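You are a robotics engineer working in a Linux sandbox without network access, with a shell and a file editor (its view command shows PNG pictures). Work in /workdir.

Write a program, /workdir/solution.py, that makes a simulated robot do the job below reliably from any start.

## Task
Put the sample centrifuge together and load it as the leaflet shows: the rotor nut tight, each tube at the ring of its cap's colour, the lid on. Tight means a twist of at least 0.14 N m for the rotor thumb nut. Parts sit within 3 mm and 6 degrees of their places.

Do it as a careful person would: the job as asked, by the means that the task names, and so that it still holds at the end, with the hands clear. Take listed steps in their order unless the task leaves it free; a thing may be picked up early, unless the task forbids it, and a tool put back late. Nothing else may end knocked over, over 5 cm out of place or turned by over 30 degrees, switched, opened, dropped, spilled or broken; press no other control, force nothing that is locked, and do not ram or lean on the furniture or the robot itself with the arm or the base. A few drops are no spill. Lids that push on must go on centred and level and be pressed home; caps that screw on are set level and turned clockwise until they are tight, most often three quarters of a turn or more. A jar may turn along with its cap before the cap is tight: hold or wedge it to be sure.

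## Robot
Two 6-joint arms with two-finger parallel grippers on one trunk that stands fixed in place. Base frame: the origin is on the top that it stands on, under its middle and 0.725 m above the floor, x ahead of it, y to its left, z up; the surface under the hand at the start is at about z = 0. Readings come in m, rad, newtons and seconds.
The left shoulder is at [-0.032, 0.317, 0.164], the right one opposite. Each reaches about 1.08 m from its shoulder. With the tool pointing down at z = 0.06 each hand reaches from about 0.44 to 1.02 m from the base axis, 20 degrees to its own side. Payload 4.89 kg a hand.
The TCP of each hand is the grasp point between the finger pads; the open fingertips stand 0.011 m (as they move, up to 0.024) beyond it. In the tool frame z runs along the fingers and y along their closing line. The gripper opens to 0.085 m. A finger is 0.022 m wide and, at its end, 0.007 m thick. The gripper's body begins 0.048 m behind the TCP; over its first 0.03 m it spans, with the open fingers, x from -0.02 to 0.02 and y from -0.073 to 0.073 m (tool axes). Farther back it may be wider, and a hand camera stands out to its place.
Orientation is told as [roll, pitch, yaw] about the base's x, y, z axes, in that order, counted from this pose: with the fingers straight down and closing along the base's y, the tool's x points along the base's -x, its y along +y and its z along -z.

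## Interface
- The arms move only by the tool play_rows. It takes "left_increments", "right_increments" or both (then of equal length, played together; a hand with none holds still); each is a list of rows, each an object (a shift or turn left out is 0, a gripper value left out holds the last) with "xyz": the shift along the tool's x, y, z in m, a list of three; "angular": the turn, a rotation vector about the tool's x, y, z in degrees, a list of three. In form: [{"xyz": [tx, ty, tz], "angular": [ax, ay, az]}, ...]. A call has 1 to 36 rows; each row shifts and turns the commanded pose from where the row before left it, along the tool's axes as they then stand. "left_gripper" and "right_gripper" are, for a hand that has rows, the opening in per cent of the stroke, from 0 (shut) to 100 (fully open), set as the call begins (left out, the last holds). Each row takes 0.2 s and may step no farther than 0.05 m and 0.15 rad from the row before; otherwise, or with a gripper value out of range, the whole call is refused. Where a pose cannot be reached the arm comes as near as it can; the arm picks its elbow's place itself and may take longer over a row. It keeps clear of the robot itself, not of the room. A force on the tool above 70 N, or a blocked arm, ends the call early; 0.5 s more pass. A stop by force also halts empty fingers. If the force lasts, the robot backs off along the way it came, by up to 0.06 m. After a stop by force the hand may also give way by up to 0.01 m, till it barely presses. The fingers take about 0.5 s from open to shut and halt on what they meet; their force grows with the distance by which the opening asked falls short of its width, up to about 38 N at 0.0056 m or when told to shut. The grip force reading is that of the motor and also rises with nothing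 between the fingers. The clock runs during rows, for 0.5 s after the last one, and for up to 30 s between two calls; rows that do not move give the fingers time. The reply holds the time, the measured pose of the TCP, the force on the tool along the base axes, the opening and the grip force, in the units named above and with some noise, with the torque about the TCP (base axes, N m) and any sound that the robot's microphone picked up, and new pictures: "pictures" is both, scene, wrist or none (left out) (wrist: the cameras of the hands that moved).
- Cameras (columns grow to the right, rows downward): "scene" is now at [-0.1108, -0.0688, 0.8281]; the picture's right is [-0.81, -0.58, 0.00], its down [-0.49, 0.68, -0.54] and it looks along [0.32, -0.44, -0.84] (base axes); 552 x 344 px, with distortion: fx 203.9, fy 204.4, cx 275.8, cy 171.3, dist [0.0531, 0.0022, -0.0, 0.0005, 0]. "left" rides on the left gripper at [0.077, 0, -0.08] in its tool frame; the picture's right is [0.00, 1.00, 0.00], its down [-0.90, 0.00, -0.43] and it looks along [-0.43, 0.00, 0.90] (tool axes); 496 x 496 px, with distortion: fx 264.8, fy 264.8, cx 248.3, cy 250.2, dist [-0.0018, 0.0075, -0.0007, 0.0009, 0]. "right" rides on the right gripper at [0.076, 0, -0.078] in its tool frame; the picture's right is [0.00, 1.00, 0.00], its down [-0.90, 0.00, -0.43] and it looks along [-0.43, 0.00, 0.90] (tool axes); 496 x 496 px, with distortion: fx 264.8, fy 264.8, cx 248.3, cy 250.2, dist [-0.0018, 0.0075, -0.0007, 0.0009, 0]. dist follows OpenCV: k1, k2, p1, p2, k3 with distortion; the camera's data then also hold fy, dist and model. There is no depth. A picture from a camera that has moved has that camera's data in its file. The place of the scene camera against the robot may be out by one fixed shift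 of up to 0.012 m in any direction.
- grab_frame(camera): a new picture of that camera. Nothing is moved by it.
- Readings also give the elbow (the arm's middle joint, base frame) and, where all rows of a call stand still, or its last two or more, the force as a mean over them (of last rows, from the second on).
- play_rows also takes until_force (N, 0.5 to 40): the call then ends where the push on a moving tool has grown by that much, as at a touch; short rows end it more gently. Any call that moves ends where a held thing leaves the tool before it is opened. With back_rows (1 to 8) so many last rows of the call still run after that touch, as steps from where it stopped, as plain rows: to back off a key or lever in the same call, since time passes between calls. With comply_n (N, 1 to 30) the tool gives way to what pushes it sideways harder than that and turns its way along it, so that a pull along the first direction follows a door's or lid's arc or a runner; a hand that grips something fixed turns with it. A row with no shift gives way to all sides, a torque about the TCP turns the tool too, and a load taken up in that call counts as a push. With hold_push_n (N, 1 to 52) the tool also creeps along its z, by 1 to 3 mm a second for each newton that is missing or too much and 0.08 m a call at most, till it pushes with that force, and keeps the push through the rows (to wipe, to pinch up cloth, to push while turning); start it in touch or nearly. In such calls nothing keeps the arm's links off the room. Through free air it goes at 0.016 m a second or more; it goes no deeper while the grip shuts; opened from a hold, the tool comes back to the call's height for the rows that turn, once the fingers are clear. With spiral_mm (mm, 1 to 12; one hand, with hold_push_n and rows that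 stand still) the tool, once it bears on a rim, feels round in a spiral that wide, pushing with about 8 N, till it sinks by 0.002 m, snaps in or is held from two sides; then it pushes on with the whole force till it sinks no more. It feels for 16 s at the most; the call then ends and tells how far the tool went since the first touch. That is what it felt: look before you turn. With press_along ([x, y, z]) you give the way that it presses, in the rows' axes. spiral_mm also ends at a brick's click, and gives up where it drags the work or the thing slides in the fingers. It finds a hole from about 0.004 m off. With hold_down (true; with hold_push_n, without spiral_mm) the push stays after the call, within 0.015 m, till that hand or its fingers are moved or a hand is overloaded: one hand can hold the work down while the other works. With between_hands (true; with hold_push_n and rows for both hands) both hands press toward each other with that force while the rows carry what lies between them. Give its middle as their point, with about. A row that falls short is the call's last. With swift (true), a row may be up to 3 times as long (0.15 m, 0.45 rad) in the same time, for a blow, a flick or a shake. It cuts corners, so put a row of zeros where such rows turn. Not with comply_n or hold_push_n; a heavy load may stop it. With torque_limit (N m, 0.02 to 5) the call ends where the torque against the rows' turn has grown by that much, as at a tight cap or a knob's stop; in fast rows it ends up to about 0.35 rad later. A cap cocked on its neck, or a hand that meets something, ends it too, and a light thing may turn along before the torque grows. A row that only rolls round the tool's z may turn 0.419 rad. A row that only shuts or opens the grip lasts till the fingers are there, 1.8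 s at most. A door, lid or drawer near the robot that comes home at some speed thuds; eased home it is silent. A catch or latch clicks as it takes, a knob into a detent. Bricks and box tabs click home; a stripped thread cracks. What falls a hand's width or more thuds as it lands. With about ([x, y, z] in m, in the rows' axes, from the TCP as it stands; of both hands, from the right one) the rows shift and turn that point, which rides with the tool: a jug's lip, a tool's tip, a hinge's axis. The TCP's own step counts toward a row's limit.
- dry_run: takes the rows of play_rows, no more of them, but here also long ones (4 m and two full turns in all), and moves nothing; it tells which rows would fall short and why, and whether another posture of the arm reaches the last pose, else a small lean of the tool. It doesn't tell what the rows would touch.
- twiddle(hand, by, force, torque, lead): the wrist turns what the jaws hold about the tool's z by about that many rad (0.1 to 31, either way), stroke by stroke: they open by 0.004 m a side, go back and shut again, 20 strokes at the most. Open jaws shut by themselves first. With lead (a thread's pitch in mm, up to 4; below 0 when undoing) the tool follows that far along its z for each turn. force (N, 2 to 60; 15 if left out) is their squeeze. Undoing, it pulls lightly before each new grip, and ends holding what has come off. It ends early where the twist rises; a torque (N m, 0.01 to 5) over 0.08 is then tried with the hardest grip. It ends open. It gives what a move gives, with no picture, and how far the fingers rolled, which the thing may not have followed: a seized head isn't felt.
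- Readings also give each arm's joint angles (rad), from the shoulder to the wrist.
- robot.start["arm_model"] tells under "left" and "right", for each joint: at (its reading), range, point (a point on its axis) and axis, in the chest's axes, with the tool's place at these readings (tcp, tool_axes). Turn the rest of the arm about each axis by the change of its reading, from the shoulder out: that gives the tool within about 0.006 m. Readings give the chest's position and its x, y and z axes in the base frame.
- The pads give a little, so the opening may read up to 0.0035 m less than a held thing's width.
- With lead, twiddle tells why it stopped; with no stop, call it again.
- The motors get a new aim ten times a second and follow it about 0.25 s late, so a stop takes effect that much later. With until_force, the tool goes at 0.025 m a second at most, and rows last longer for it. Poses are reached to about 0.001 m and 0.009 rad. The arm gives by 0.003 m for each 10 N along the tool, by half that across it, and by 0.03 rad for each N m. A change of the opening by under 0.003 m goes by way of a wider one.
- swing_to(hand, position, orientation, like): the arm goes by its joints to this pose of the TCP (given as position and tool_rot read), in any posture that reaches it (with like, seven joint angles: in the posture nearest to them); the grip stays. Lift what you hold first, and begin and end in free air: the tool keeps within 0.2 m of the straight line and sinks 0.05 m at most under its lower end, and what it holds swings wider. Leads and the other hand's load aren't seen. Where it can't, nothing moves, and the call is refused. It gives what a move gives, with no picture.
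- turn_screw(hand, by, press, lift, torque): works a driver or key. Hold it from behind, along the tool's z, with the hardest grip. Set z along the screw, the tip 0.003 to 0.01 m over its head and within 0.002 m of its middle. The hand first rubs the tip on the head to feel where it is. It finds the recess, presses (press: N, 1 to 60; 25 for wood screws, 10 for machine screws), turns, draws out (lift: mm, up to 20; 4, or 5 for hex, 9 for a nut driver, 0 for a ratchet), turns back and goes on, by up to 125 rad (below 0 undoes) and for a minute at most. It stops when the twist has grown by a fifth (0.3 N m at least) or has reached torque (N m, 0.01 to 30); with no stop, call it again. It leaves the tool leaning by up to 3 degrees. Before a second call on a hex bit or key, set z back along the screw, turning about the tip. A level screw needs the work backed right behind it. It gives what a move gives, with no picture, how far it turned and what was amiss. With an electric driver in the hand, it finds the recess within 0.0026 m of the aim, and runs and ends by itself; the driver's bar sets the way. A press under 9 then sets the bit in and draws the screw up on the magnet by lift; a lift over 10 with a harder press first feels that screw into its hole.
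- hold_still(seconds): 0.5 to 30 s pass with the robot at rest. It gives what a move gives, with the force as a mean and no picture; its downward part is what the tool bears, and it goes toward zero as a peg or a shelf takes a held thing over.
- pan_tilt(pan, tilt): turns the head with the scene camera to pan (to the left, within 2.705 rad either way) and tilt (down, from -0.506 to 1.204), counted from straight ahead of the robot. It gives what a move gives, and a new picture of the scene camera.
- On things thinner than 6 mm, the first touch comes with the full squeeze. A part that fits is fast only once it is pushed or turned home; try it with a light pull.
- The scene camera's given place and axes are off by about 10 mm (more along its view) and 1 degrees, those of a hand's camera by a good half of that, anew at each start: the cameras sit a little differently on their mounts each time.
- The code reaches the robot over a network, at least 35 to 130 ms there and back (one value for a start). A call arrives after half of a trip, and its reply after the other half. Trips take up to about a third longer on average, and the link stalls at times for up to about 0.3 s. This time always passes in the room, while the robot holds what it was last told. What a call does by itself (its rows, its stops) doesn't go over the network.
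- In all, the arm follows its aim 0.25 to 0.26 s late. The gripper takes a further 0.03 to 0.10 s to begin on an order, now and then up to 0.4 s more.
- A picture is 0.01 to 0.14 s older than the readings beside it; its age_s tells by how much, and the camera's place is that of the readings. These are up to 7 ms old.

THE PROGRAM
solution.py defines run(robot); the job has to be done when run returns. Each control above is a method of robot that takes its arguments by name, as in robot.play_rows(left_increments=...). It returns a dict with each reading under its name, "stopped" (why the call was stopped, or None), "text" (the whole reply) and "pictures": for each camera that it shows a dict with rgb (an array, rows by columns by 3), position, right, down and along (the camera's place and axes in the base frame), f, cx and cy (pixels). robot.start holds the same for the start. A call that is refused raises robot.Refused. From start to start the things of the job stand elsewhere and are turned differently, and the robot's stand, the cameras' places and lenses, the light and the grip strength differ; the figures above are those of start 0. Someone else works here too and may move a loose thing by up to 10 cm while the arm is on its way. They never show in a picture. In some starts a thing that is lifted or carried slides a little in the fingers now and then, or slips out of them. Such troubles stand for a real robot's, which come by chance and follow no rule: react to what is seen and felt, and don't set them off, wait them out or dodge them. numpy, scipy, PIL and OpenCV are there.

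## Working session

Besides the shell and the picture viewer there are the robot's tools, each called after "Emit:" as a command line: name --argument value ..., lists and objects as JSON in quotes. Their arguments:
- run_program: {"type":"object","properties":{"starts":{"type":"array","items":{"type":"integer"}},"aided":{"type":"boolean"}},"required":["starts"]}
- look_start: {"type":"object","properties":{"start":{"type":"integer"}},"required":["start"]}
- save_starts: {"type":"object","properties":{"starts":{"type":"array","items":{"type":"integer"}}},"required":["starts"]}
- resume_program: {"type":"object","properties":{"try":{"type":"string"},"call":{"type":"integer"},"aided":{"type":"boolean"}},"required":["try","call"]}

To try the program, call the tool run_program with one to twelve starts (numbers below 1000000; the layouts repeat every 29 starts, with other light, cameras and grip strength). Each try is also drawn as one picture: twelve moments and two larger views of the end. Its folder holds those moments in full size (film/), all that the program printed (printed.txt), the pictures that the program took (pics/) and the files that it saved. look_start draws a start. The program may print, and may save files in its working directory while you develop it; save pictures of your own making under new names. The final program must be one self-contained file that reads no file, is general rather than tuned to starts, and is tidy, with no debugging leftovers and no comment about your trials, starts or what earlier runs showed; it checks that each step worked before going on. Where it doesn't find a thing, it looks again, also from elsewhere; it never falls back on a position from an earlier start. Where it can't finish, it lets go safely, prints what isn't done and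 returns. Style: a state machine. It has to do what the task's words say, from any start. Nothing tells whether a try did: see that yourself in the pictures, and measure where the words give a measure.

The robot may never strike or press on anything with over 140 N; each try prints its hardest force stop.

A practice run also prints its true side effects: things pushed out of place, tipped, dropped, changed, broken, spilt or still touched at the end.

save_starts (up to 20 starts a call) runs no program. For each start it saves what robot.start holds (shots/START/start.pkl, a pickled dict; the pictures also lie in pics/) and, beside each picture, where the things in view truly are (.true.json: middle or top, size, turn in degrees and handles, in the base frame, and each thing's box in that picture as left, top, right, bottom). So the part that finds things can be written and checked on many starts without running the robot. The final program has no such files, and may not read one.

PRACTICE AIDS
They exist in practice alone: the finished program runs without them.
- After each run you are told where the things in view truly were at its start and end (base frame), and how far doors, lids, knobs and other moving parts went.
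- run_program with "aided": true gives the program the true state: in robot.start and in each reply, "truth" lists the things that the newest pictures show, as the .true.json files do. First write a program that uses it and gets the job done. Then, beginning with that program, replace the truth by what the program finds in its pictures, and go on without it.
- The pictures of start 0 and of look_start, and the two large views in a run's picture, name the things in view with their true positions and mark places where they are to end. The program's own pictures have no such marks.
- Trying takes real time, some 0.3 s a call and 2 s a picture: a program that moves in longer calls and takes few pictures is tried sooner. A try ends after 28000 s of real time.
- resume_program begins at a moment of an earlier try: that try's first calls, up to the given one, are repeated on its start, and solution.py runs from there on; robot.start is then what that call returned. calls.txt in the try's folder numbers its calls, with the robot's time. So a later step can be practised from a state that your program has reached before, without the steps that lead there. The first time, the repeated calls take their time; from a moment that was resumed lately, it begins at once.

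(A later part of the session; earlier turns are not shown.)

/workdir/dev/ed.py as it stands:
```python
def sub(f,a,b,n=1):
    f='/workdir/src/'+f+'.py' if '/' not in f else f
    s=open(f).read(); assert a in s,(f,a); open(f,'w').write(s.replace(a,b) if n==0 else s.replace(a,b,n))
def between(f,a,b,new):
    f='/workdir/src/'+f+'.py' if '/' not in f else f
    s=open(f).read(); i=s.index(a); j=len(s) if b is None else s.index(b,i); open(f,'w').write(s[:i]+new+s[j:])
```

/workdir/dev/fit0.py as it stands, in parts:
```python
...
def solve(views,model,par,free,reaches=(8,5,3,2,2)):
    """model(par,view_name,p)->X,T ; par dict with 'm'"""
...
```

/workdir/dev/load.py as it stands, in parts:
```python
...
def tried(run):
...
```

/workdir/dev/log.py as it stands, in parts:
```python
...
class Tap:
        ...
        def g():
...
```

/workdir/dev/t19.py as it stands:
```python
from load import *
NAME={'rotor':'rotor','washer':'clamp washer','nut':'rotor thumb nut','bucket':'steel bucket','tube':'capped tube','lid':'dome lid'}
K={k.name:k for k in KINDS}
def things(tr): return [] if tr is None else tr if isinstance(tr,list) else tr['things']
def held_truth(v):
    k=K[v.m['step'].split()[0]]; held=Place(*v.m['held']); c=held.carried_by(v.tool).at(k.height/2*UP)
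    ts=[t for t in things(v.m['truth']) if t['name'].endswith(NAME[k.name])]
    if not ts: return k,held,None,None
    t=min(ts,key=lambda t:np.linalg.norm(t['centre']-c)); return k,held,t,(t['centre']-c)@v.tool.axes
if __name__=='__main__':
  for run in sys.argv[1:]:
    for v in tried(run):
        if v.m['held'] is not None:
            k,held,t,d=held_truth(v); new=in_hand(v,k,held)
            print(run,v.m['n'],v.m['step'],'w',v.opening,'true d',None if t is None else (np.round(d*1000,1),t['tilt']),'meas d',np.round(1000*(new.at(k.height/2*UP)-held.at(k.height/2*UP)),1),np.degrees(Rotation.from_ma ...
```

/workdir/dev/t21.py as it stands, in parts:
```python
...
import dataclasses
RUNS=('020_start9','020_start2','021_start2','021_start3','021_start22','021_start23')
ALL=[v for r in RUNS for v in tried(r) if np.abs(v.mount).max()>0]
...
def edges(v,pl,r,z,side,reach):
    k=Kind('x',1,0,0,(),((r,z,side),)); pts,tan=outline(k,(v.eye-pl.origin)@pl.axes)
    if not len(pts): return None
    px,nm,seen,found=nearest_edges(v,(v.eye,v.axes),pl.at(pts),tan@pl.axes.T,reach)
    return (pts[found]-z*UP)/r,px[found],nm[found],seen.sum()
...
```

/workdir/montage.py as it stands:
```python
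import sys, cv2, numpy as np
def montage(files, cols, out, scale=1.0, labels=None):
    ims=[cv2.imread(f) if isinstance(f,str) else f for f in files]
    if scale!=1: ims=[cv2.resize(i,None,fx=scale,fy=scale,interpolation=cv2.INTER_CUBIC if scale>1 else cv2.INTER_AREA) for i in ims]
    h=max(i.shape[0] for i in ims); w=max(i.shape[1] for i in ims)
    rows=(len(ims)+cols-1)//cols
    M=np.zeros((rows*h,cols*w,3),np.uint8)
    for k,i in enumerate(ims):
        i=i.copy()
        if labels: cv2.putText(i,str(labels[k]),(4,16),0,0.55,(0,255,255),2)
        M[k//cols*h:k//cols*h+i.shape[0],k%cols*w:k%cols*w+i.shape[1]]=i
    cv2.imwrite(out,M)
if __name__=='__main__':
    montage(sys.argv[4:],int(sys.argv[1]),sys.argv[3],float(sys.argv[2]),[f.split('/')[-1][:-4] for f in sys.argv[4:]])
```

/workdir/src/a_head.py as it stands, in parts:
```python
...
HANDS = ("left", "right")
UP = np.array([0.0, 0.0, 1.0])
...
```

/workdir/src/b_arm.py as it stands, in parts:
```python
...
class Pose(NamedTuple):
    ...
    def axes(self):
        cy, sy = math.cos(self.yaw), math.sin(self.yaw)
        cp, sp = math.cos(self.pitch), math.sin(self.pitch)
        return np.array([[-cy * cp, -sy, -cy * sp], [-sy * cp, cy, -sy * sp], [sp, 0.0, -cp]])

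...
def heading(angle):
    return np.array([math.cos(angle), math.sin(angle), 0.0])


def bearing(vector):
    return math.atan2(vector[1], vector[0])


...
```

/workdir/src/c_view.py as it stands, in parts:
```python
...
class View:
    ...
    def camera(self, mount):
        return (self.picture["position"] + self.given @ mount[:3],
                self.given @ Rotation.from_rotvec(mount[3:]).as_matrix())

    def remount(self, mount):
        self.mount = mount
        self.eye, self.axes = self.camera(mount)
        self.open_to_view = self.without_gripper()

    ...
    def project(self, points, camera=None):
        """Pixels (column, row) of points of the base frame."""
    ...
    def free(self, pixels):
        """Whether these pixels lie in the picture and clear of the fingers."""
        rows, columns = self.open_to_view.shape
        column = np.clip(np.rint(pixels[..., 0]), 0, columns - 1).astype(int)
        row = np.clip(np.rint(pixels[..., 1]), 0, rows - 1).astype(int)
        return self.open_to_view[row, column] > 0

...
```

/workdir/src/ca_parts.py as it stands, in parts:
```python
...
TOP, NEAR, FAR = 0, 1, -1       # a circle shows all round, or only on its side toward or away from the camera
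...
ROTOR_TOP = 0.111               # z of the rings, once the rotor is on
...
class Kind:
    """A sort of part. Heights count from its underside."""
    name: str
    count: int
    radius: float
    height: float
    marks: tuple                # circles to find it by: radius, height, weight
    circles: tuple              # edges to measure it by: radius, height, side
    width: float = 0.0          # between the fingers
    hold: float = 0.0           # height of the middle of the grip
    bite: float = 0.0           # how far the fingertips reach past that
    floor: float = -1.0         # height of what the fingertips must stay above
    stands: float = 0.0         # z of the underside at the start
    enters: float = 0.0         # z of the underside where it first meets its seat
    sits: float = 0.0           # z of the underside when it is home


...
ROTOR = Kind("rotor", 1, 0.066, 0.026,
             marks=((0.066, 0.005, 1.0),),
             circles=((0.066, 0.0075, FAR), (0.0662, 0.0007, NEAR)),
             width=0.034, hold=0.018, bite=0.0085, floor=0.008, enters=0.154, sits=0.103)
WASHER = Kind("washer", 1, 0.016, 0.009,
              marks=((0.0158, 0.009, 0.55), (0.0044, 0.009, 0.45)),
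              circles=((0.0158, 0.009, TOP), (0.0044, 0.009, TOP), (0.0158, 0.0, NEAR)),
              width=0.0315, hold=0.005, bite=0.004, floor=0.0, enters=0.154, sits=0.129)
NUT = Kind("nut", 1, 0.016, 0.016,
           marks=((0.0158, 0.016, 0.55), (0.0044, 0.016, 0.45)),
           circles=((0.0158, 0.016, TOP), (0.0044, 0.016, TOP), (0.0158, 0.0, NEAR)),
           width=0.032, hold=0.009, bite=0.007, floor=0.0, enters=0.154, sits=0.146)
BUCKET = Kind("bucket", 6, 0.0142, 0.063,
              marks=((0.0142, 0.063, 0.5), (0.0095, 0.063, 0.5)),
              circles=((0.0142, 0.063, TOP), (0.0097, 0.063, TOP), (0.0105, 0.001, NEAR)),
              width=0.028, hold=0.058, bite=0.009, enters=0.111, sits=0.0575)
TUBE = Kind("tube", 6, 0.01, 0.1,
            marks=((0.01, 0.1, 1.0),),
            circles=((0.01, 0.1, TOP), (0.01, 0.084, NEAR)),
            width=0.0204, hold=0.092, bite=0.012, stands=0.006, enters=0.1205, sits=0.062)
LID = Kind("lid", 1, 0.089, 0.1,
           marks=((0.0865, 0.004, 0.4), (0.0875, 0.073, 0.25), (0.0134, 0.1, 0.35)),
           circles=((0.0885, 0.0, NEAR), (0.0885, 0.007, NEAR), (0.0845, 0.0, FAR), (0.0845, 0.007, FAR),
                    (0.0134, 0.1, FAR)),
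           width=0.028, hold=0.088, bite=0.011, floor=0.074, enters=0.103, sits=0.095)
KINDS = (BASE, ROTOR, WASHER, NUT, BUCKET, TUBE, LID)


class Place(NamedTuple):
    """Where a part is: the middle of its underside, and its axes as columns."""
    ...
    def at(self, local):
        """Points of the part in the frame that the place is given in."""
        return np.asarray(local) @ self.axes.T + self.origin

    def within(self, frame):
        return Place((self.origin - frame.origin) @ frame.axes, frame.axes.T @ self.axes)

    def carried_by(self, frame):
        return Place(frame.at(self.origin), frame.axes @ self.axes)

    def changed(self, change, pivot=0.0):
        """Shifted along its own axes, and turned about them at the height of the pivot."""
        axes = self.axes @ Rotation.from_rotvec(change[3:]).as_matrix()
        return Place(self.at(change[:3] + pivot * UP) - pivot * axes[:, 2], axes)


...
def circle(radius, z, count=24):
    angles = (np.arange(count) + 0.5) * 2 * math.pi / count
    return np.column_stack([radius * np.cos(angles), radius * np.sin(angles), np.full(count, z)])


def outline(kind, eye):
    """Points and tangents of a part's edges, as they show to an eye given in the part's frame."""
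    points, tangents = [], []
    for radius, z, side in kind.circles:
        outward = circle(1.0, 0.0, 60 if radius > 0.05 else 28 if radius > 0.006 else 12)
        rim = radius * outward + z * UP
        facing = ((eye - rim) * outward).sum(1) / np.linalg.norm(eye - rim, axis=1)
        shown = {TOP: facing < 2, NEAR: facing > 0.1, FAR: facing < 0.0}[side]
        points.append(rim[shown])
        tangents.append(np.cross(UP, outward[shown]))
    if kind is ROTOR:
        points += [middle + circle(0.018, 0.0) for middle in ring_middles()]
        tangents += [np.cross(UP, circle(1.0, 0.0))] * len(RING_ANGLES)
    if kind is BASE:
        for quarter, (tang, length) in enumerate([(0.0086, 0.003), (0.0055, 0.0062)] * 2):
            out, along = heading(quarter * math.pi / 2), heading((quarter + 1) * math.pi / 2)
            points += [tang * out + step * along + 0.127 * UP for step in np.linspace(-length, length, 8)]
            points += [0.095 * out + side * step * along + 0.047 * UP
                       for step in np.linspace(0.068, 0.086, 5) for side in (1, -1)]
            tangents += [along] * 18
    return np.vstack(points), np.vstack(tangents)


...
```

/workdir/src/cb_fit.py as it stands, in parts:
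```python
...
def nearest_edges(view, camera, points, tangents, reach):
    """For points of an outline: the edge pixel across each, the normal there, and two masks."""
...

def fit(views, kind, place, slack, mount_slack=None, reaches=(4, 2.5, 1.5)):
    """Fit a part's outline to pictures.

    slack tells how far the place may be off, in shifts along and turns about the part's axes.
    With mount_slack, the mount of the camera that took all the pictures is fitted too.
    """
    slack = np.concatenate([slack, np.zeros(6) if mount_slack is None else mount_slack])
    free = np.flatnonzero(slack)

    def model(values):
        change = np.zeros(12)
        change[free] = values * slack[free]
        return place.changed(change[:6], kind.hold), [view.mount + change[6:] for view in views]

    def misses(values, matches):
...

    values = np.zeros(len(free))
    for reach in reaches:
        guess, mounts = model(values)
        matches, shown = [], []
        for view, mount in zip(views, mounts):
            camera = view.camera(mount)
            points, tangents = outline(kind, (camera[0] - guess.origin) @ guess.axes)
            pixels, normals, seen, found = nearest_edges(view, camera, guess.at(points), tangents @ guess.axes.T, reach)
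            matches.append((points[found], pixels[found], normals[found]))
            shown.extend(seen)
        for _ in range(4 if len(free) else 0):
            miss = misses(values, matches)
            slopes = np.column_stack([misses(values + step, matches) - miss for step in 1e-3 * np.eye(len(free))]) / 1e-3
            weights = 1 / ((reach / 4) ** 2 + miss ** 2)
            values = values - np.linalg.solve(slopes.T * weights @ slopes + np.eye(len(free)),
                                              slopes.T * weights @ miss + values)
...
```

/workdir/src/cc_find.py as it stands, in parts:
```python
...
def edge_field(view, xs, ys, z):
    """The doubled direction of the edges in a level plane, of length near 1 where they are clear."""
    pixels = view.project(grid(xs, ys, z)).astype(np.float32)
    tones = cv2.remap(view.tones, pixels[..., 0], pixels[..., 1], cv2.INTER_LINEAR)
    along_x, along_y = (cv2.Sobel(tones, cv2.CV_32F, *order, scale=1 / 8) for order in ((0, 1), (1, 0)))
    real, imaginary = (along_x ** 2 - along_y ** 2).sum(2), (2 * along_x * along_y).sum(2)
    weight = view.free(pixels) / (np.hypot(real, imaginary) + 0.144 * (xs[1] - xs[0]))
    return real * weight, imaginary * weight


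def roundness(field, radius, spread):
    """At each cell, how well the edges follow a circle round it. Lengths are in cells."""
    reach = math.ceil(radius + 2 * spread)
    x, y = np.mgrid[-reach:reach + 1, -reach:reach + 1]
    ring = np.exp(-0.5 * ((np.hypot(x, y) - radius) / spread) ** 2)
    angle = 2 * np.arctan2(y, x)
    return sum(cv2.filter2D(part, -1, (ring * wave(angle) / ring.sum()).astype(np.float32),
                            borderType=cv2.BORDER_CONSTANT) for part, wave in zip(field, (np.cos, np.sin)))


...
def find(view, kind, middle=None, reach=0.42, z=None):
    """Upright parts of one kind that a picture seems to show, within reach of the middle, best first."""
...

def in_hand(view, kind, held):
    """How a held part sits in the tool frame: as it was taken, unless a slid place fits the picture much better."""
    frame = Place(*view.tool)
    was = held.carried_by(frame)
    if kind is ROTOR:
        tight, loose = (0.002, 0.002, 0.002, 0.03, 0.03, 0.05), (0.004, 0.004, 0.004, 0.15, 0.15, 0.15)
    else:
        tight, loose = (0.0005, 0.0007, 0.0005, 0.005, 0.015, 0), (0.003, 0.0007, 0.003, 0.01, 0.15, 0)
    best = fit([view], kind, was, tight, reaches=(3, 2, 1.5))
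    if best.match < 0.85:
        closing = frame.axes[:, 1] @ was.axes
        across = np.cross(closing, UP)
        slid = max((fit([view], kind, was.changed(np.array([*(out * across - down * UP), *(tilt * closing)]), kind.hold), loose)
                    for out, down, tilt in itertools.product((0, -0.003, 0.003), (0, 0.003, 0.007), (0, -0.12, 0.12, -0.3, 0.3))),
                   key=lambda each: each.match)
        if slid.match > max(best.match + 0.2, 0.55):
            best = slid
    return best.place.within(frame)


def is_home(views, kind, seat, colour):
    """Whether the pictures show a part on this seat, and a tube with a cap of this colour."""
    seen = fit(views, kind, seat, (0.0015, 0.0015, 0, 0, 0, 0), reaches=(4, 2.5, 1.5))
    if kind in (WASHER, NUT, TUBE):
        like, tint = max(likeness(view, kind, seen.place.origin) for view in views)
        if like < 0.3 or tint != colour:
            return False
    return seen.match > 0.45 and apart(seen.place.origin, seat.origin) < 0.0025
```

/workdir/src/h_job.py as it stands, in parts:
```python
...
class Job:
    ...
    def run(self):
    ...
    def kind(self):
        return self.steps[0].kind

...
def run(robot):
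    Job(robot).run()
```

```bash
cd /workdir/dev; python3 - <<'E'
from ed import *
sub('ca_parts','''    circles: tuple              # edges to measure it by: radius, height, side
''','''    circles: tuple              # edges to measure it by: radius, height, side
    flanks: tuple = ()          # more of them, along its sides: radius, lower and upper height
''')
between('ca_parts','WASHER = Kind(','KINDS = ','''WASHER = Kind("washer", 1, 0.016, 0.009,
              marks=((0.016, 0.0095, 0.55), (0.0044, 0.0095, 0.45)),
              circles=((0.016, 0.0095, TOP), (0.0044, 0.0095, TOP), (0.0158, 0.0005, NEAR)),
              width=0.0315, hold=0.005, bite=0.004, floor=0.0, enters=0.154, sits=0.129)
NUT = Kind("nut", 1, 0.016, 0.016,
           marks=((0.0155, 0.016, 0.55), (0.0042, 0.016, 0.45)),
           circles=((0.0154, 0.016, TOP), (0.0041, 0.016, TOP), (0.0158, 0.0048, NEAR)),
           width=0.032, hold=0.01, bite=0.007, floor=0.0, enters=0.154, sits=0.146)
BUCKET = Kind("bucket", 6, 0.0142, 0.063,
              marks=((0.014, 0.0635, 0.5), (0.0097, 0.0635, 0.5)),
              circles=((0.0139, 0.0635, TOP), (0.0098, 0.0635, TOP), (0.0106, 0.0015, NEAR)),
              flanks=((0.011, 0.005, 0.038),),
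              width=0.028, hold=0.058, bite=0.009, enters=0.111, sits=0.0575)
TUBE = Kind("tube", 6, 0.01, 0.1,
            marks=((0.01, 0.1003, 1.0),),
            circles=((0.0101, 0.1003, TOP), (0.0102, 0.0855, NEAR)),
            flanks=((0.0083, 0.042, 0.072),),
            width=0.0204, hold=0.092, bite=0.012, stands=0.006, enters=0.1205, sits=0.062)
LID = Kind("lid", 1, 0.089, 0.1,
           marks=((0.0865, 0.004, 0.4), (0.0868, 0.0735, 0.25), (0.0136, 0.1003, 0.35)),
           circles=((0.0882, 0.0005, NEAR), (0.0838, 0.008, NEAR), (0.0838, 0.001, FAR), (0.0882, 0.008, FAR),
                    (0.0865, 0.0737, FAR), (0.0137, 0.1003, FAR)),
           width=0.028, hold=0.088, bite=0.011, floor=0.074, enters=0.103, sits=0.095)
''')
sub('ca_parts','''    if kind is ROTOR:
        points +=''','''    off_axis = math.hypot(eye[0], eye[1])
    for (radius, low, high), side in itertools.product(kind.flanks if off_axis > 0.03 else (), (1, -1)):
        foot = radius * heading(bearing(eye) + side * math.acos(radius / off_axis))
        points.append(foot + np.outer(np.linspace(low, high, 8), UP))
        tangents += [UP] * 8
    if kind is ROTOR:
        points +=''')
sub('cb_fit','def fit(views, kind, place, slack, mount_slack=None, reaches=(4, 2.5, 1.5)):','''def support(view, kind, place, changes):
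    """For each of many changes of a place, how well the picture's edges run along the part's outline."""
    points, tangents = outline(kind, (view.eye - place.origin) @ place.axes)
    turns, pivot = Rotation.from_rotvec(changes[:, 3:]).inv().as_matrix(), kind.hold * UP
    pixels, ahead = (view.project(place.at((local - pivot) @ turns + pivot + changes[:, None, :3])).astype(np.float32)
                     for local in (points, points + 1e-3 * tangents))
    angle = 2 * np.arctan2(*np.moveaxis(ahead - pixels, -1, 0))
    real, imaginary = (cv2.remap(cv2.GaussianBlur(part * view.open_to_view, (0, 0), 1.2), pixels, None, cv2.INTER_LINEAR)
                       for part in doubled_edges(view.tones, 2e-4))
    return (real * np.cos(angle) - imaginary * np.sin(angle)).mean(axis=1)


def doubled_edges(tones, faint):
    """Twice the direction across the edges of a picture, as two parts of a vector that is near 1 at clear edges."""
    along_columns, along_rows = (cv2.Sobel(tones, cv2.CV_32F, *order, scale=1 / 8) for order in ((1, 0), (0, 1)))
    real, imaginary = (along_columns ** 2 - along_rows ** 2).sum(2), (2 * along_columns * along_rows).sum(2)
    return np.array([real, imaginary]) / (np.hypot(real, imaginary) + faint)


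def best_fit(view, kind, place, changes, slack):
    """The best of the fits that start from the most promising of these changes of a place."""
    fits, scores = [], support(view, kind, place, changes)
    scale = np.where(np.greater(slack, 0), slack, 1.0)
    for _ in range(5):
        change = changes[scores.argmax()]
        scores[np.abs((changes - change) / scale).max(axis=1) < 1.2] = -1
        fits.append(fit([view], kind, place.changed(change, kind.hold), slack, reaches=(3, 2, 1.5)))
    return max(fits, key=lambda each: each.match)


def fit(views, kind, place, slack, mount_slack=None, reaches=(4, 2.5, 1.5), above=-1.0):''')
sub('cb_fit','''    With mount_slack, the mount of the camera that took all the pictures is fitted too.
''','''    With mount_slack, the mount of the camera that took all the pictures is fitted too.
    Only the outline above the given z counts.
''')
sub('cb_fit','''            pixels, normals, seen, found =''','''            high = guess.at(points)[:, 2] > above
            points, tangents = points[high], tangents[high]
            pixels, normals, seen, found =''')
between('cc_find','    tones = cv2.remap(view.tones, pixels[..., 0]','def roundness','''    tones = cv2.remap(view.tones, pixels, None, cv2.INTER_LINEAR)
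    return doubled_edges(tones, 0.144 * (xs[1] - xs[0])) * view.free(pixels)


''')
sub('cc_find','    angle = 2 * np.arctan2(y, x)\n','    angle = 2 * np.arctan2(x, y)\n')
between('cc_find','def in_hand','def is_home','''def in_hand(view, kind, held):
    """How a held part sits: as it was taken, unless a slid place fits the picture much better."""
    frame = Place(*view.tool)
    was = held.carried_by(frame)
    if kind is ROTOR:
        tight, loose = (0.002, 0.002, 0.002, 0.03, 0.03, 0.05), (0.003, 0.003, 0.003, 0.08, 0.08, 0.08)
    else:
        tight, loose = (0.0005, 0.0007, 0.0005, 0.005, 0.015, 0), (0.0015, 0.0007, 0.0015, 0.01, 0.05, 0)
    best = fit([view], kind, was, tight, reaches=(3, 2, 1.5))
    if best.match < 0.8:
        closing = frame.axes[:, 1] @ was.axes
        outs, ups, tilts = np.mgrid[-0.009:0.0091:0.001, -0.012:0.0161:0.001, -0.4:0.41:0.04].reshape(3, -1, 1)
        changes = np.hstack([outs * np.cross(closing, UP) + ups * UP, tilts * closing])
        slid = best_fit(view, kind, was, changes, loose)
        if slid.match > max(best.match + 0.15, 0.5):
            best = slid
    return best._replace(place=best.place.within(frame))


''')
sub('cc_find','(0.0015, 0.0015, 0, 0, 0, 0), reaches=(4, 2.5, 1.5))','(0.0015, 0.0015, 0, 0, 0, 0), above=ROTOR_TOP * (kind is not LID))')
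sub('/workdir/dev/t19.py',"new=in_hand(v,k,held)","t0=time.time(); r=in_hand(v,k,held); new=r.place")
sub('/workdir/dev/t19.py',"from load import *","from load import *\nimport time")
sub('/workdir/dev/t19.py',"as_rotvec()).round(1))","as_rotvec()).round(0),'m %.2f %.1fs'%(r.match,time.time()-t0))")
sub('/workdir/dev/t19.py',"print(run,v.m['n'],v.m['step'],'w',v.opening,'true d',None if t is None else (np.round(d*1000,1),t['tilt']),'meas d',","print(run[8:],v.m['n'],v.m['step'],'true',*([] if t is None else (np.round(d*1000,1),t['tilt'])),'meas',")
E
python3 t19.py 020_start9 020_start2 021_start2 021_start3 021_start23
```

```text
t9 31 rotor true [1.5 0.1 5.3] 0 meas [1.1 0.4 2.7] [-0. -0. -1.] m 0.89 0.0s
t9 49 rotor true [ 1.1 -0.7  2. ] 1 meas [ 0.6  0.  -0.7] [-0. -1. -0.] m 0.97 0.0s
t9 61 washer true [ 0.4 -0.3  0. ] 0 meas [-0.4  0.6 -1.1] [-0. -0. -0.] m 0.89 0.0s
t9 75 nut true [ 1.1 -0.1 -0.7] 2 meas [-0.5  0.5 -0.9] [-0.  0. -0.] m 0.79 0.6s
t9 98 bucket 1 true [1.  0.1 0.4] 1 meas [-0.5 -0.1 -1.1] [ 1.  0. -0.] m 0.88 0.0s
t9 106 bucket 1 true [-3.6 -0.6  2.4] 4 meas [-4.3 -0.3  0.4] [ 0. -5. -0.] m 0.88 0.7s
t9 118 bucket 2 true [-0.4  0.2  0. ] 1 meas [ 0.8 -0.3 -1.6] [-1. -0. -0.] m 0.90 0.0s
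t9 130 bucket 3 true [0.6 0.  0.3] 1 meas [ 0.4  0.2 -1.1] [0. 0. 0.] m 0.81 0.0s
t9 145 bucket 4 true [ 0.1 -0.4  0.5] 0 meas [-0.8 -1.8 -1.1] [ 1. -0.  0.] m 0.88 0.0s
t9 159 bucket 5 true [-0.6 -0.3 -0.5] 1 meas [-2.3 -0.2 -0.7] [ 1. -0.  0.] m 0.84 0.8s
t9 173 bucket 6 true [ 1.   0.1 -0.2] 0 meas [ 0.7  0.5 -0.9] [-0. -0.  0.] m 0.86 0.0s
t9 185 tube 1 true [-0.3  0.1  0.4] 0 meas [-0.8  0.  -0.8] [ 0. -0.  0.] m 0.78 0.6s
t9 197 tube 2 true [-0.3 -0.7 -0.7] 1 meas [ 1.6 -1.  -0.2] [0. 2. 0.] m 0.76 0.7s
t9 208 tube 3 true [ 0.2  0.2 -0.4] 0 meas [-0.3  0.9 -0.7] [-0. -0. -0.] m 0.90 0.0s
t9 221 tube 4 true [-0.2 -0.2  0.5] 0 meas [-0.2 -1.6 -0.9] [ 0.  0. -0.] m 0.69 0.6s
t9 233 tube 5 true [ 0.8 -0.3  0. ] 0 meas [ 0.1 -1.  -1.1] [0. 1. 0.] m 0.86 0.0s
t9 245 tube 6 true [ 1.7  0.  -0.3] 0 meas [ 2.9  0.4 -0.8] [-0.  1.  0.] m 0.94 0.6s
t9 258 lid true [ 5.2 -0.2 -0.2] 0 meas [ 6.1  0.7 -2.3] [-0. -0.  0.] m 0.80 2.2s
t2 46 rotor true [-0.2 -0.2 -0.2] 0 meas [-0.3 -1.6 -1.7] [0. 0. 0.] m 0.94 0.0s
t2 60 washer true [-1.5  0.3  0.1] 0 meas [-0.5  0.4 -0.6] [-0.  0. -0.] m 0.90 0.0s
t2 74 nut true [ 1.  -0.1 -0.8] 4 meas [ 0.   1.  -0.1] [0. 0. 0.] m 0.77 0.5s
t2 100 bucket 1 true [-1.7 -0.4 -0.5] 1 meas [-0.8 -0.4 -0.5] [ 0. -0.  0.] m 0.82 0.0s
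t2 116 bucket 2 true [-1.8  0.3 -0.2] 1 meas [-3.5 -0.1 -1.1] [-0. -1. -0.] m 0.89 0.7s
t2 129 bucket 3 true [ 0.3  0.2 -0.5] 1 meas [ 0.5 -0.4  0. ] [ 0. -0.  0.] m 0.69 0.7s
t2 142 bucket 4 true [ 0.5  0.3 -0.4] 1 meas [-0.4  1.1  0. ] [ 0. -1. -0.] m 0.78 0.7s
t2 44 rotor true [-0.8 -0.3  0.1] 0 meas [-1.1 -1.6  0.4] [0. 0. 0.] m 0.94 0.0s
t2 57 washer true [-0.5  0.6  0.2] 0 meas [0.3 0.9 0.9] [-0.  1. -0.] m 0.87 0.0s
t2 73 nut true [-1.   0.1 -0.3] 2 meas [-4.1 -1.3  4.9] [-1. -0.  0.] m 0.95 0.6s
t3 28 rotor true [-0.7  0.1  0.5] 0 meas [0.1 0.3 0.1] [-0.  0. -0.] m 0.93 0.0s
t3 42 washer true [-0.2 -0.3  0. ] 0 meas [ 0.2  1.5 -0. ] [ 0. -0.  0.] m 1.00 0.0s
t3 51 washer true [1.7 0.  0.2] 0 meas [ 0.6 -0.1  0.4] [ 0.  1. -0.] m 0.89 0.0s
t3 63 nut true [ 1.1 -0.3 -0. ] 2 meas [0.3 0.3 0.1] [-0.  0. -0.] m 0.67 0.4s
t3 73 nut true [-1.1  0.5 -0.7] 1 meas [-0.7  0.3 -0. ] [-0.  2.  0.] m 0.79 0.4s
t3 104 bucket 1 true [1.4 0.  0.6] 0 meas [0.8 1.4 1.2] [ 0. -1.  0.] m 0.82 0.0s
t3 118 bucket 2 true [-1.  -0.8 -0.7] 1 meas [-0.5 -0.7  0.1] [ 1. -0.  0.] m 0.84 0.0s
t3 133 bucket 3 true [ 0.6  0.3 -0.2] 1 meas [0.9 0.7 1.8] [-1. -0. -0.] m 0.87 0.7s
t3 148 bucket 4 true [0.8 0.7 0.2] 1 meas [-0.7 -0.   0.3] [-0. -1.  0.] m 0.65 0.7s
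t3 163 bucket 5 true [ 17.7  -0.8 -20.2] 24 meas [10.7  0.4 -9.3] [-0. 25. -0.] m 0.54 0.7s
t3 172 bucket 5 true [ 21.2  -0.4 -21.8] 35 meas [-0.2  0.1  0.2] [ 0. -0.  0.] m 0.16 0.8s
t3 179 bucket 5 true [ 22.   -0.3 -23.1] 35 meas [ 0.2  0.6 -0. ] [-0.  1. -0.] m 0.21 0.8s
t23 38 rotor true [ 0.7  0.4 -0.2] 0 meas [ 0.2 -1.1 -0.6] [-0. -0.  0.] m 0.93 0.0s
t23 51 washer true [-1.3  0.   0.2] 0 meas [-1.1 -0.7 -0.1] [0. 1. 0.] m 0.76 0.6s
t23 65 nut true [-0.7  0.3 -0.7] 1 meas [-2.9 -0.7  1.9] [-0.  1. -0.] m 0.84 0.5s
t23 92 bucket 1 true [ 1.3 -0.3  0.2] 1 meas [ 0.5 -1.5  0.9] [ 0. -0. -0.] m 0.94 0.0s
t23 105 bucket 2 true [ 1.4  0.3 -0. ] 0 meas [0.4 1.  1.3] [-0. -0.  0.] m 0.94 0.0s
t23 117 bucket 3 true [ 2.1 -0.3 -0.5] 0 meas [-0.2 -1.   0.7] [ 0. -0. -0.] m 0.84 0.0s
t23 130 bucket 4 true [ 1.  -0.5 -0.3] 0 meas [ 0.8 -0.   1.2] [ 0. -0.  0.] m 0.87 0.0s
t23 146 bucket 5 true [ 0.9 -0.6 -0.2] 1 meas [ 0.9 -1.2  0.9] [ 1. -1. -0.] m 0.97 0.0s
t23 161 bucket 6 true [0.8 0.2 0.7] 0 meas [-7.1  0.7 -0.2] [ -0. -11.  -0.] m 0.93 0.8s
t23 174 tube 1 true [ 1.1 -0.1  0.3] 1 meas [ 3.7 -0.6  1.9] [-1.  5.  0.] m 0.74 0.5s
t23 185 tube 2 true [ 1.4  0.3 -0. ] 0 meas [1.4 1.2 0.9] [-0.  1. -0.] m 0.74 0.6s
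t23 198 tube 3 true [ 2.   0.9 -0.1] 1 meas [-0.   0.2  0.8] [-0. -0. -0.] m 0.79 0.6s
t23 211 tube 4 true [ 1.4 -0.5 -0. ] 1 meas [ 1.2 -0.2  1.6] [ 1.  0. -0.] m 0.84 0.6s
t23 223 tube 5 true [ 1.  -0.3  0.2] 1 meas [ 3.2 -0.9  0.8] [ 1.  3. -0.] m 0.70 0.6s
t23 236 tube 6 true [ 0.9 -0.7 -0.2] 1 meas [0.3 0.5 0.8] [0. 1. 0.] m 0.89 0.0s
t23 246 lid true [-0.8 -0.5 -0. ] 0 meas [-0.4 -1.2  0.2] [ 0. -1.  0.] m 0.85 0.0s
```

```bash
cd /workdir/dev; cat > z3.py <<'E'
from load import *
ims=[]
for run,hand in (('021_start23','right'),('021_start2','left')):
    v=[v for v in tried(run) if v.hand==hand and v.m['state'] in('calibrate',)][1]
    m=[w for w in tried(run) if w.hand==hand][-1].mount; v.remount(m); print(v.opening,m)
    im=cv2.resize(np.clip(255*(v.rgb[...,::-1]/1.5)**0.6,0,255).astype(np.uint8),None,fx=4,fy=4,interpolation=cv2.INTER_CUBIC)
    h=v.opening/2
    for s in (1,-1):
        for p in ((0.011,h,0.011),(-0.011,h,0.011),(0.011,h+0.007,0.011),(0.011,h,-0.026),(-0.011,h,-0.026),(0.011,h+0.007,-0.026)):
            u=v.project(v.tool.at(np.array(p)*(1,s,1))); cv2.circle(im,tuple(np.rint((u+.5)*4-.5).astype(int).tolist()),2,(0,255,0),-1)
    ims.append(np.hstack([im[1100:1700,100:800],im[1100:1700,1190:1890]]))
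cv2.imwrite('/workdir/m.png',np.vstack(ims))
E
python3 z3.py
```

```text
0.085 [ 0.0013  0.0016 -0.0108  0.0037 -0.0102  0.001 ]
0.085 [-0.0009  0.0026  0.0054 -0.01    0.0002 -0.0034]
```

View /workdir/m.png

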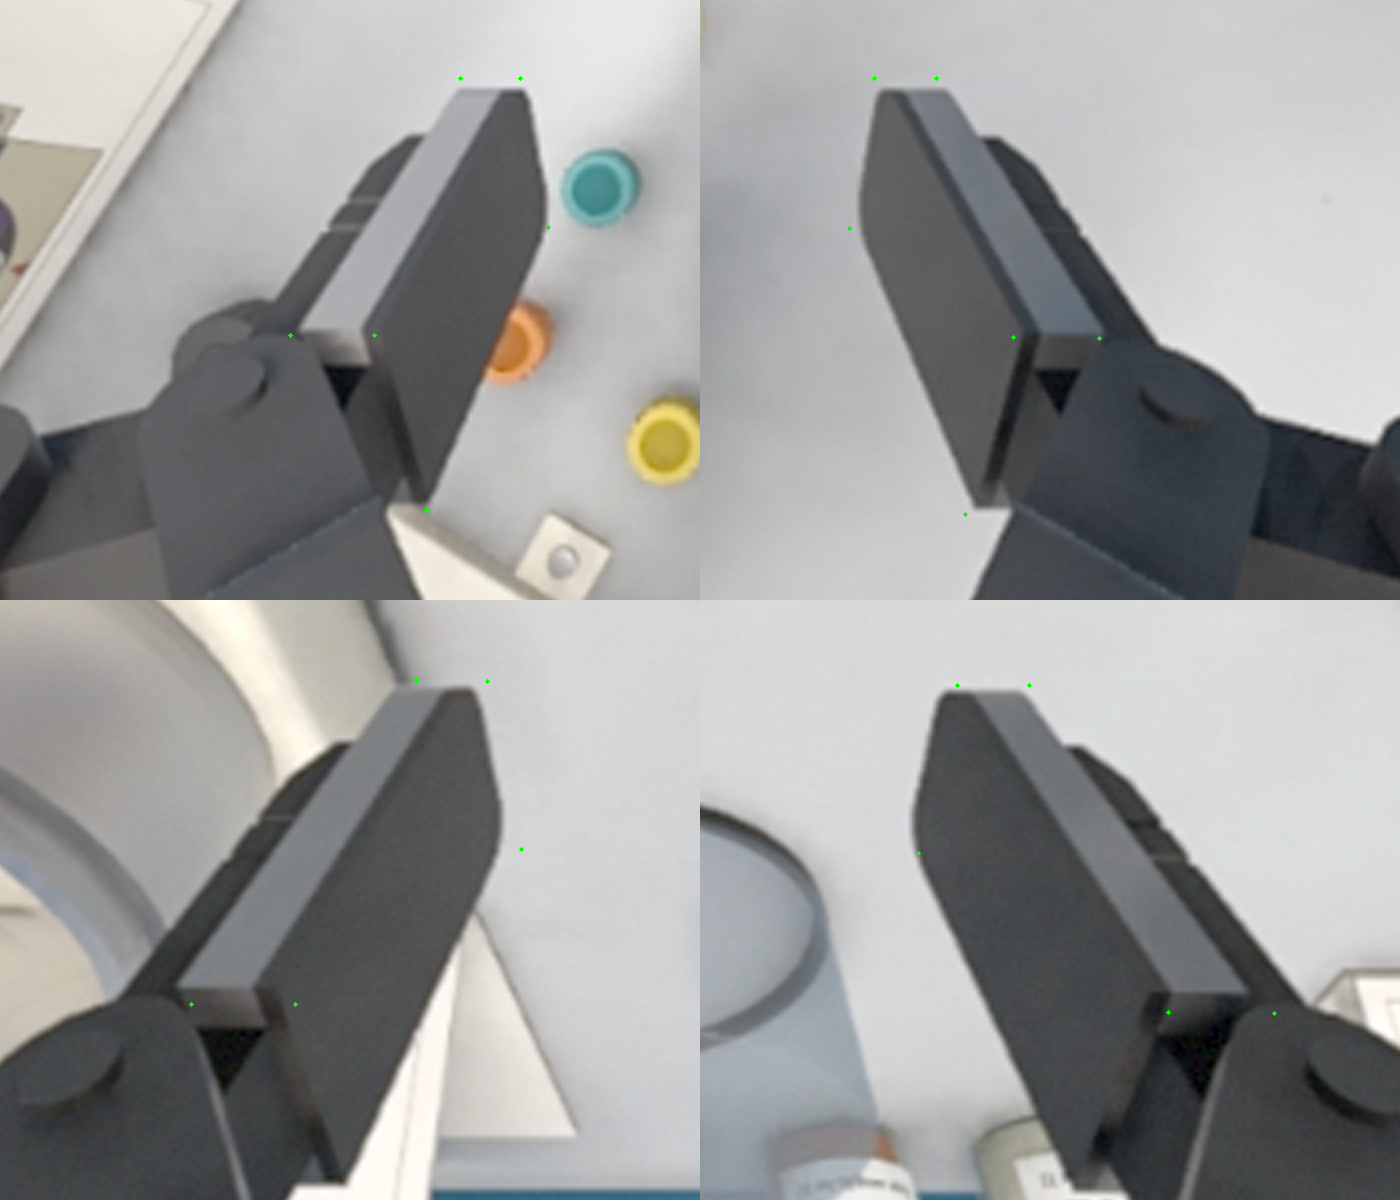

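```bash
cd /workdir/dev; cat > t24.py <<'E'
from t19 import *
RUNS=('020_start9','021_start2','021_start3','021_start22','021_start23')
CAL=[]
for r in RUNS:
    vs=tried(r)
    for h in HANDS:
        c=[v for v in vs if v.hand==h and v.m['state']=='calibrate'][-6:]
        m=[v for v in vs if v.hand==h][-1].mount
        t=[t for v in c for t in things(v.m['truth']) if t['name']=='rotor'][0]
        for v in c: v.remount(m)
        c=[v for v in c if find(v,ROTOR,t['centre'],0.01)]
        pl=fit(c,ROTOR,find(c[0],ROTOR,t['centre'],0.01)[0].place,(0.002,0.002,0.001,0,0,0.05)).place
        CAL.append((r,h,c,m,pl,t['centre']))
E0=np.array([[[0.0107,0.0025,0.0105],[0.0107,0.006,0.0105]],[[0.008,0.0003,0.0105],[-0.005,0.0003,0.0105]],[[-0.0107,0.0003,0.003],[-0.0107,0.0003,-0.022]],[[0.0107,0.0072,0.009],[0.0107,0.0072,0.004]]])
DIR=np.array([[0,0,1],[0,1,0],[0,1,0],[0,1,0]],float)
def pads(q,opening):
    e=E0+q.reshape(4,2,1)*DIR[:,None]; s=np.linspace(0,1,6)[None,:,None]
    p=(e[:,:1]+s*(e[:,1:]-e[:,:1])+(0,opening/2,0)).reshape(-1,3); t=np.repeat(E0[:,1]-E0[:,0],6,0); t=t/np.linalg.norm(t,axis=1,keepdims=True)
    return np.vstack([p,p*(1,-1,1)]),np.vstack([t,t*(1,-1,1)])
def proj(v,P,m,k):
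    u=v.project(P,v.camera(m)); c=np.array([v.picture['cx'],v.picture['cy']]); return c+(u-c)*(1+k[0])+k[1:]
def run(intr,wf=0.15):
    q=np.zeros(8); X=np.array([[*m,0,0,0,0,0,0,0] for _,_,_,m,_,_ in CAL]); n=13
    sig=np.array([.006,.006,.01,.012,.012,.012,.005,.005,.0007,.1,*intr]); 
    for reach in (6,5,4,3,2,1.5,1.5):
        H=np.zeros((8+n*len(CAL),)*2); g=np.zeros(len(H)); H[range(8),range(8)]=1/0.001**2; g[:8]=q/0.001**2; rms=[]
        for i,(r,h,c,m,pl,tc) in enumerate(CAL):
            x=X[i]; M=[]
            P=lambda x:pl.changed(np.array([*x[6:9],0,0,x[9]]))
            for v in c:
                cam=v.camera(x[:6]); p=P(x); pts,tan=outline(ROTOR,(cam[0]-p.origin)@p.axes)
                pic=v.picture; v.picture=dict(pic,f=pic['f']*(1+x[10]),fy=pic['fy']*(1+x[10]),cx=pic['cx']+x[11],cy=pic['cy']+x[12])
                px,nm,seen,found=nearest_edges(v,cam,p.at(pts),tan@p.axes.T,min(reach,3))
                fp,ft=pads(q,0.085); o=v.open_to_view; v.open_to_view=np.ones_like(o)
                px2,nm2,_,f2=nearest_edges(v,cam,v.tool.at(fp),ft@v.tool.axes.T,reach); v.open_to_view=o; v.picture=pic
                M.append((v,pts[found],px[found],nm[found],f2,px2[f2],nm2[f2]))
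            def res(z):
                q,x=z[:8],z[8:]; a=[((proj(v,P(x).at(pts),x[:6],x[10:])-px)*nm).sum(1) for v,pts,px,nm,*_ in M]
                b=[((proj(v,v.tool.at(pads(q,0.085)[0][f]),x[:6],x[10:])-px)*nm).sum(1) for v,_,_,_,f,px,nm in M]
                return np.concatenate(a),np.concatenate(b)
            z=np.r_[q,x]; a,b=res(z); m0=np.r_[a,b]; J=np.column_stack([(np.concatenate(res(z+d))-m0)/1e-6 for d in 1e-6*np.eye(len(z))])
            W=np.r_[1/((min(reach,3)/4)**2+a**2),wf/((reach/4)**2+b**2)]; ii=np.r_[0:8,8+n*i:8+n*(i+1)]
            H[np.ix_(ii,ii)]+=J.T*W@J; g[ii]+=J.T*W@m0; H[ii[8:],ii[8:]]+=1/sig**2; g[ii[8:]]+=(x+np.r_[np.zeros(8),pl.origin[2],np.zeros(4)])/sig**2
            rms.append((np.median(abs(a)),np.median(abs(b))))
        d=-np.linalg.solve(H,g); q+=d[:8]; X+=d[8:].reshape(-1,n)
    print('q',q*1000)
    for (r,h,c,m,pl,tc),x,e in zip(CAL,X,rms):
        print(r[8:],h[0],len(c),'dm',np.round(1000*(x[:6]-m),1),'k',np.round(x[10:],3),'med',np.round(e,2),'rotor-true',np.round(1000*(pl.at(x[6:9])-np.array([*tc[:2],0])),1))
    return q,X
if __name__=='__main__':
    run((1e-7,1e-7,1e-7),1.0); run((0.01,3,3),1.0)
E
python3 t24.py
```

```text
q [-1.3592 -1.297  -0.0327 -0.1587 -0.4767 -0.4713 -0.5079 -0.5396]
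t9 l 5 dm [ 1.8 -1.   2.4 -3.1 -6.6  8.7] k [-0.  0. -0.] med [0.12 0.46] rotor-true [-0.4  0.8 -0.4]
t9 r 5 dm [ 1.2 -1.4  2.4 -4.9 -4.4  3.8] k [0. 0. 0.] med [0.14 0.74] rotor-true [0.6 0.3 0.3]
t2 l 6 dm [ 0.1  0.9 -0.2  2.7 -0.3  0.1] k [ 0. -0.  0.] med [0.16 0.62] rotor-true [-0.7 -0.8 -0.2]
t2 r 6 dm [ 0.  -0.3  0.1 -0.8 -0.2  0. ] k [-0. -0. -0.] med [0.18 0.8 ] rotor-true [-1.5  0.2 -0.1]
t3 l 6 dm [-0.3 -0.3  0.1 -0.8  0.7  0.6] k [-0.  0.  0.] med [0.15 0.8 ] rotor-true [ 0.  -1.5 -0.1]
t3 r 6 dm [-0.2 -0.2  0.1 -0.4  0.4  0.5] k [-0. -0. -0.] med [0.14 0.75] rotor-true [-0.7 -0.9  0.1]
t22 l 6 dm [ 0.2  0.1 -0.   0.2 -0.6 -0.2] k [ 0.  0. -0.] med [0.12 0.57] rotor-true [-0.6 -1.4 -0.4]
t22 r 6 dm [ 0.   0.1  0.1  0.5 -0.  -0. ] k [ 0. -0. -0.] med [0.12 0.53] rotor-true [-1.2 -0.2  0.4]
t23 l 6 dm [ 0.2 -0.2  0.  -0.8 -0.7 -0.6] k [-0.  0. -0.] med [0.18 0.52] rotor-true [ 0.9 -0.7 -0.6]
t23 r 6 dm [ 0.1  0.1  0.   0.2 -0.2 -0.1] k [-0. -0. -0.] med [0.11 0.51] rotor-true [-0.3 -1.4 -0. ]
q [-1.1126 -1.0237 -0.2269 -0.394  -0.4332 -0.433  -0.4186 -0.5179]
t9 l 5 dm [ 1.8 -1.2  2.3 -1.1 -2.8  9. ] k [ 0.001  1.04  -0.778] med [0.12 0.53] rotor-true [-0.4  0.8 -0.4]
t9 r 5 dm [ 0.9 -1.6  1.2 -6.  -2.7  2.3] k [0.005 0.163 0.123] med [0.14 0.67] rotor-true [0.6 0.3 0.3]
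t2 l 6 dm [-0.   0.7 -0.5  1.3 -1.5 -0.1] k [ 0.001 -0.495  0.296] med [0.15 0.6 ] rotor-true [-0.7 -0.9 -0.3]
t2 r 6 dm [-0.1 -0.6  1.1  2.2 -1.1 -0.1] k [-0.003 -0.415 -1.131] med [0.17 0.98] rotor-true [-1.4  0.3 -0.1]
t3 l 6 dm [-0.1 -0.5  0.5 -0.7  2.1  0.9] k [-0.001  0.598 -0.16 ] med [0.15 0.65] rotor-true [ 0.1 -1.5 -0.2]
t3 r 6 dm [-0.3 -0.4  1.1  1.6 -1.9  0.3] k [-0.004 -0.886 -0.82 ] med [0.12 0.75] rotor-true [-0.6 -0.8  0.1]
t22 l 6 dm [ 0.3 -0.   0.2  2.9  0.4 -0.5] k [ 0.     0.397 -0.765] med [0.12 0.39] rotor-true [-0.5 -1.3 -0.6]
t22 r 6 dm [-0.2 -0.1 -0.2  2.1 -1.3 -0.1] k [ 0.002 -0.595 -0.631] med [0.12 0.67] rotor-true [-1.2 -0.2  0.2]
t23 l 6 dm [ 0.3 -0.4  0.9  0.5  0.7  0.1] k [-0.003  0.486 -0.53 ] med [0.18 0.55] rotor-true [ 0.9 -0.7 -0.5]
t23 r 6 dm [-0.1 -0.1  0.7  3.4 -0.8  0.1] k [-0.002 -0.37  -0.995] med [0.11 0.55] rotor-true [-0.3 -1.3 -0. ]
```

```bash
cd /workdir/dev; cat > t25.py <<'E'
from t24 import *
q=np.array([-1.2,-1.2,0,0,-.4,-.4,-.4,-.4])*1e-3
for r,h,c,m,pl,tc in CAL[2:4]+CAL[8:]:
    print(r,h)
    for v in c[:4]:
        fp,ft=pads(q,0.085); v.open_to_view[:]=1
        px,nm,_,f=nearest_edges(v,(v.eye,v.axes),v.tool.at(fp),ft@v.tool.axes.T,8)
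        res=((px-v.project(v.tool.at(fp)))*nm).sum(1)*np.sign(np.where(abs(nm[:,0])>0.3,nm[:,0],nm[:,1]))
        print('  ',v.opening,np.round(np.median(res.reshape(8,6),axis=1),1),'cam in tool',np.round(1000*(v.picture['position']-v.tool.origin)@v.tool.axes,1),np.round(1000*(v.given.T@v.tool.axes)[0],1),'yaw',round(math.atan2(-v.tool.axes[0,1],v.tool.axes[1,1]),2))
E
python3 t25.py
```

```text
021_start2 left
   0.085 [-1.6  0.8  4.4  4.2 -1.8  3.7 -0.2 -0.3] cam in tool [ 77.8   0.9 -79.3] [  -0.4 1000.    -1.3] yaw 2.1
   0.085 [-1.9 -5.2 -1.3 -1.1 -1.1 -1.5 -5.3 -4.7] cam in tool [ 77.5  -1.2 -79. ] [   0.3 1000.     1.7] yaw -0.0
   0.085 [-2.6 -3.7  0.4  0.9 -2.2  0.5 -3.7  7.8] cam in tool [ 77.6  -0.6 -78.8] [   0.4 1000.     0.2] yaw 0.7
   0.085 [ 2.9 -3.4 -2.5 -2.9  4.7 -1.6 -1.9 -0.7] cam in tool [ 75.8  -0.7 -79.9] [   0.1 1000.     2.5] yaw -1.04
021_start2 right
   0.0851 [ 4.2  0.2 -0.3 -1.5  3.7 -0.   0.2  1.6] cam in tool [ 76.1  -0.1 -80.5] [  -0.4 1000.    -0.8] yaw 3.14
   0.0851 [2.8 2.  2.6 1.  2.7 3.6 3.  3.8] cam in tool [ 76.4   1.  -79.6] [  -0.1 1000.    -2. ] yaw 2.1
   0.0851 [ 0.3 -2.7  3.7  3.2  1.4  3.1  1.9  2.3] cam in tool [ 77.    1.1 -80. ] [   0.9 1000.     0.2] yaw 1.4
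   0.0851 [-0.3 -0.   2.6  2.2 -0.1  0.9 -1.4 -3.1] cam in tool [ 78.    0.1 -80. ] [   0.8 1000.     0.1] yaw -0.0
021_start23 left
   0.085 [ 1.3 -3.4 -1.8 -2.2  1.1 -2.2 -3.9 -2.8] cam in tool [ 77.   -1.1 -79.2] [  -1.7 1000.     0.1] yaw 1.4
   0.085 [ 2.7 -1.8 -0.9 -2.1  2.5  0.1 -1.1  0.4] cam in tool [ 76.1  -0.3 -78.8] [  -1.2 1000.     0.4] yaw -0.0
   0.085 [ 4.7 -0.2 -1.2 -2.5 -4.  -0.4 -0.4  2.9] cam in tool [ 75.7  -0.4 -80. ] [  -1.9 1000.    -2.3] yaw 0.01
   0.085 [0.9 1.8 4.2 3.1 0.6 3.6 1.4 1.5] cam in tool [ 77.3   1.3 -79.1] [  -2.  1000.    -0.1] yaw -2.1
021_start23 right
   0.085 [-0.1  0.1  2.2  1.9 -0.   0.9 -1.  -1.1] cam in tool [ 78.2   0.3 -80.1] [  -1.2 1000.     0.8] yaw 1.74
   0.085 [-0.   0.   2.1  1.9 -0.2  2.2  0.  -0. ] cam in tool [ 77.6   0.5 -79.5] [  -1.4 1000.    -0.4] yaw 2.1
   0.085 [ 0.5 -3.1 -1.6 -1.7  0.7 -1.  -2.8  7.3] cam in tool [ 77.2  -1.2 -79.3] [  -0.9 1000.    -1.4] yaw 0.35
   0.085 [ 4.3 -0.7 -1.1 -2.3  3.9 -0.1  0.5  1.8] cam in tool [ 75.8  -0.3 -80.2] [  -0.3 1000.    -0.5] yaw -1.4
```

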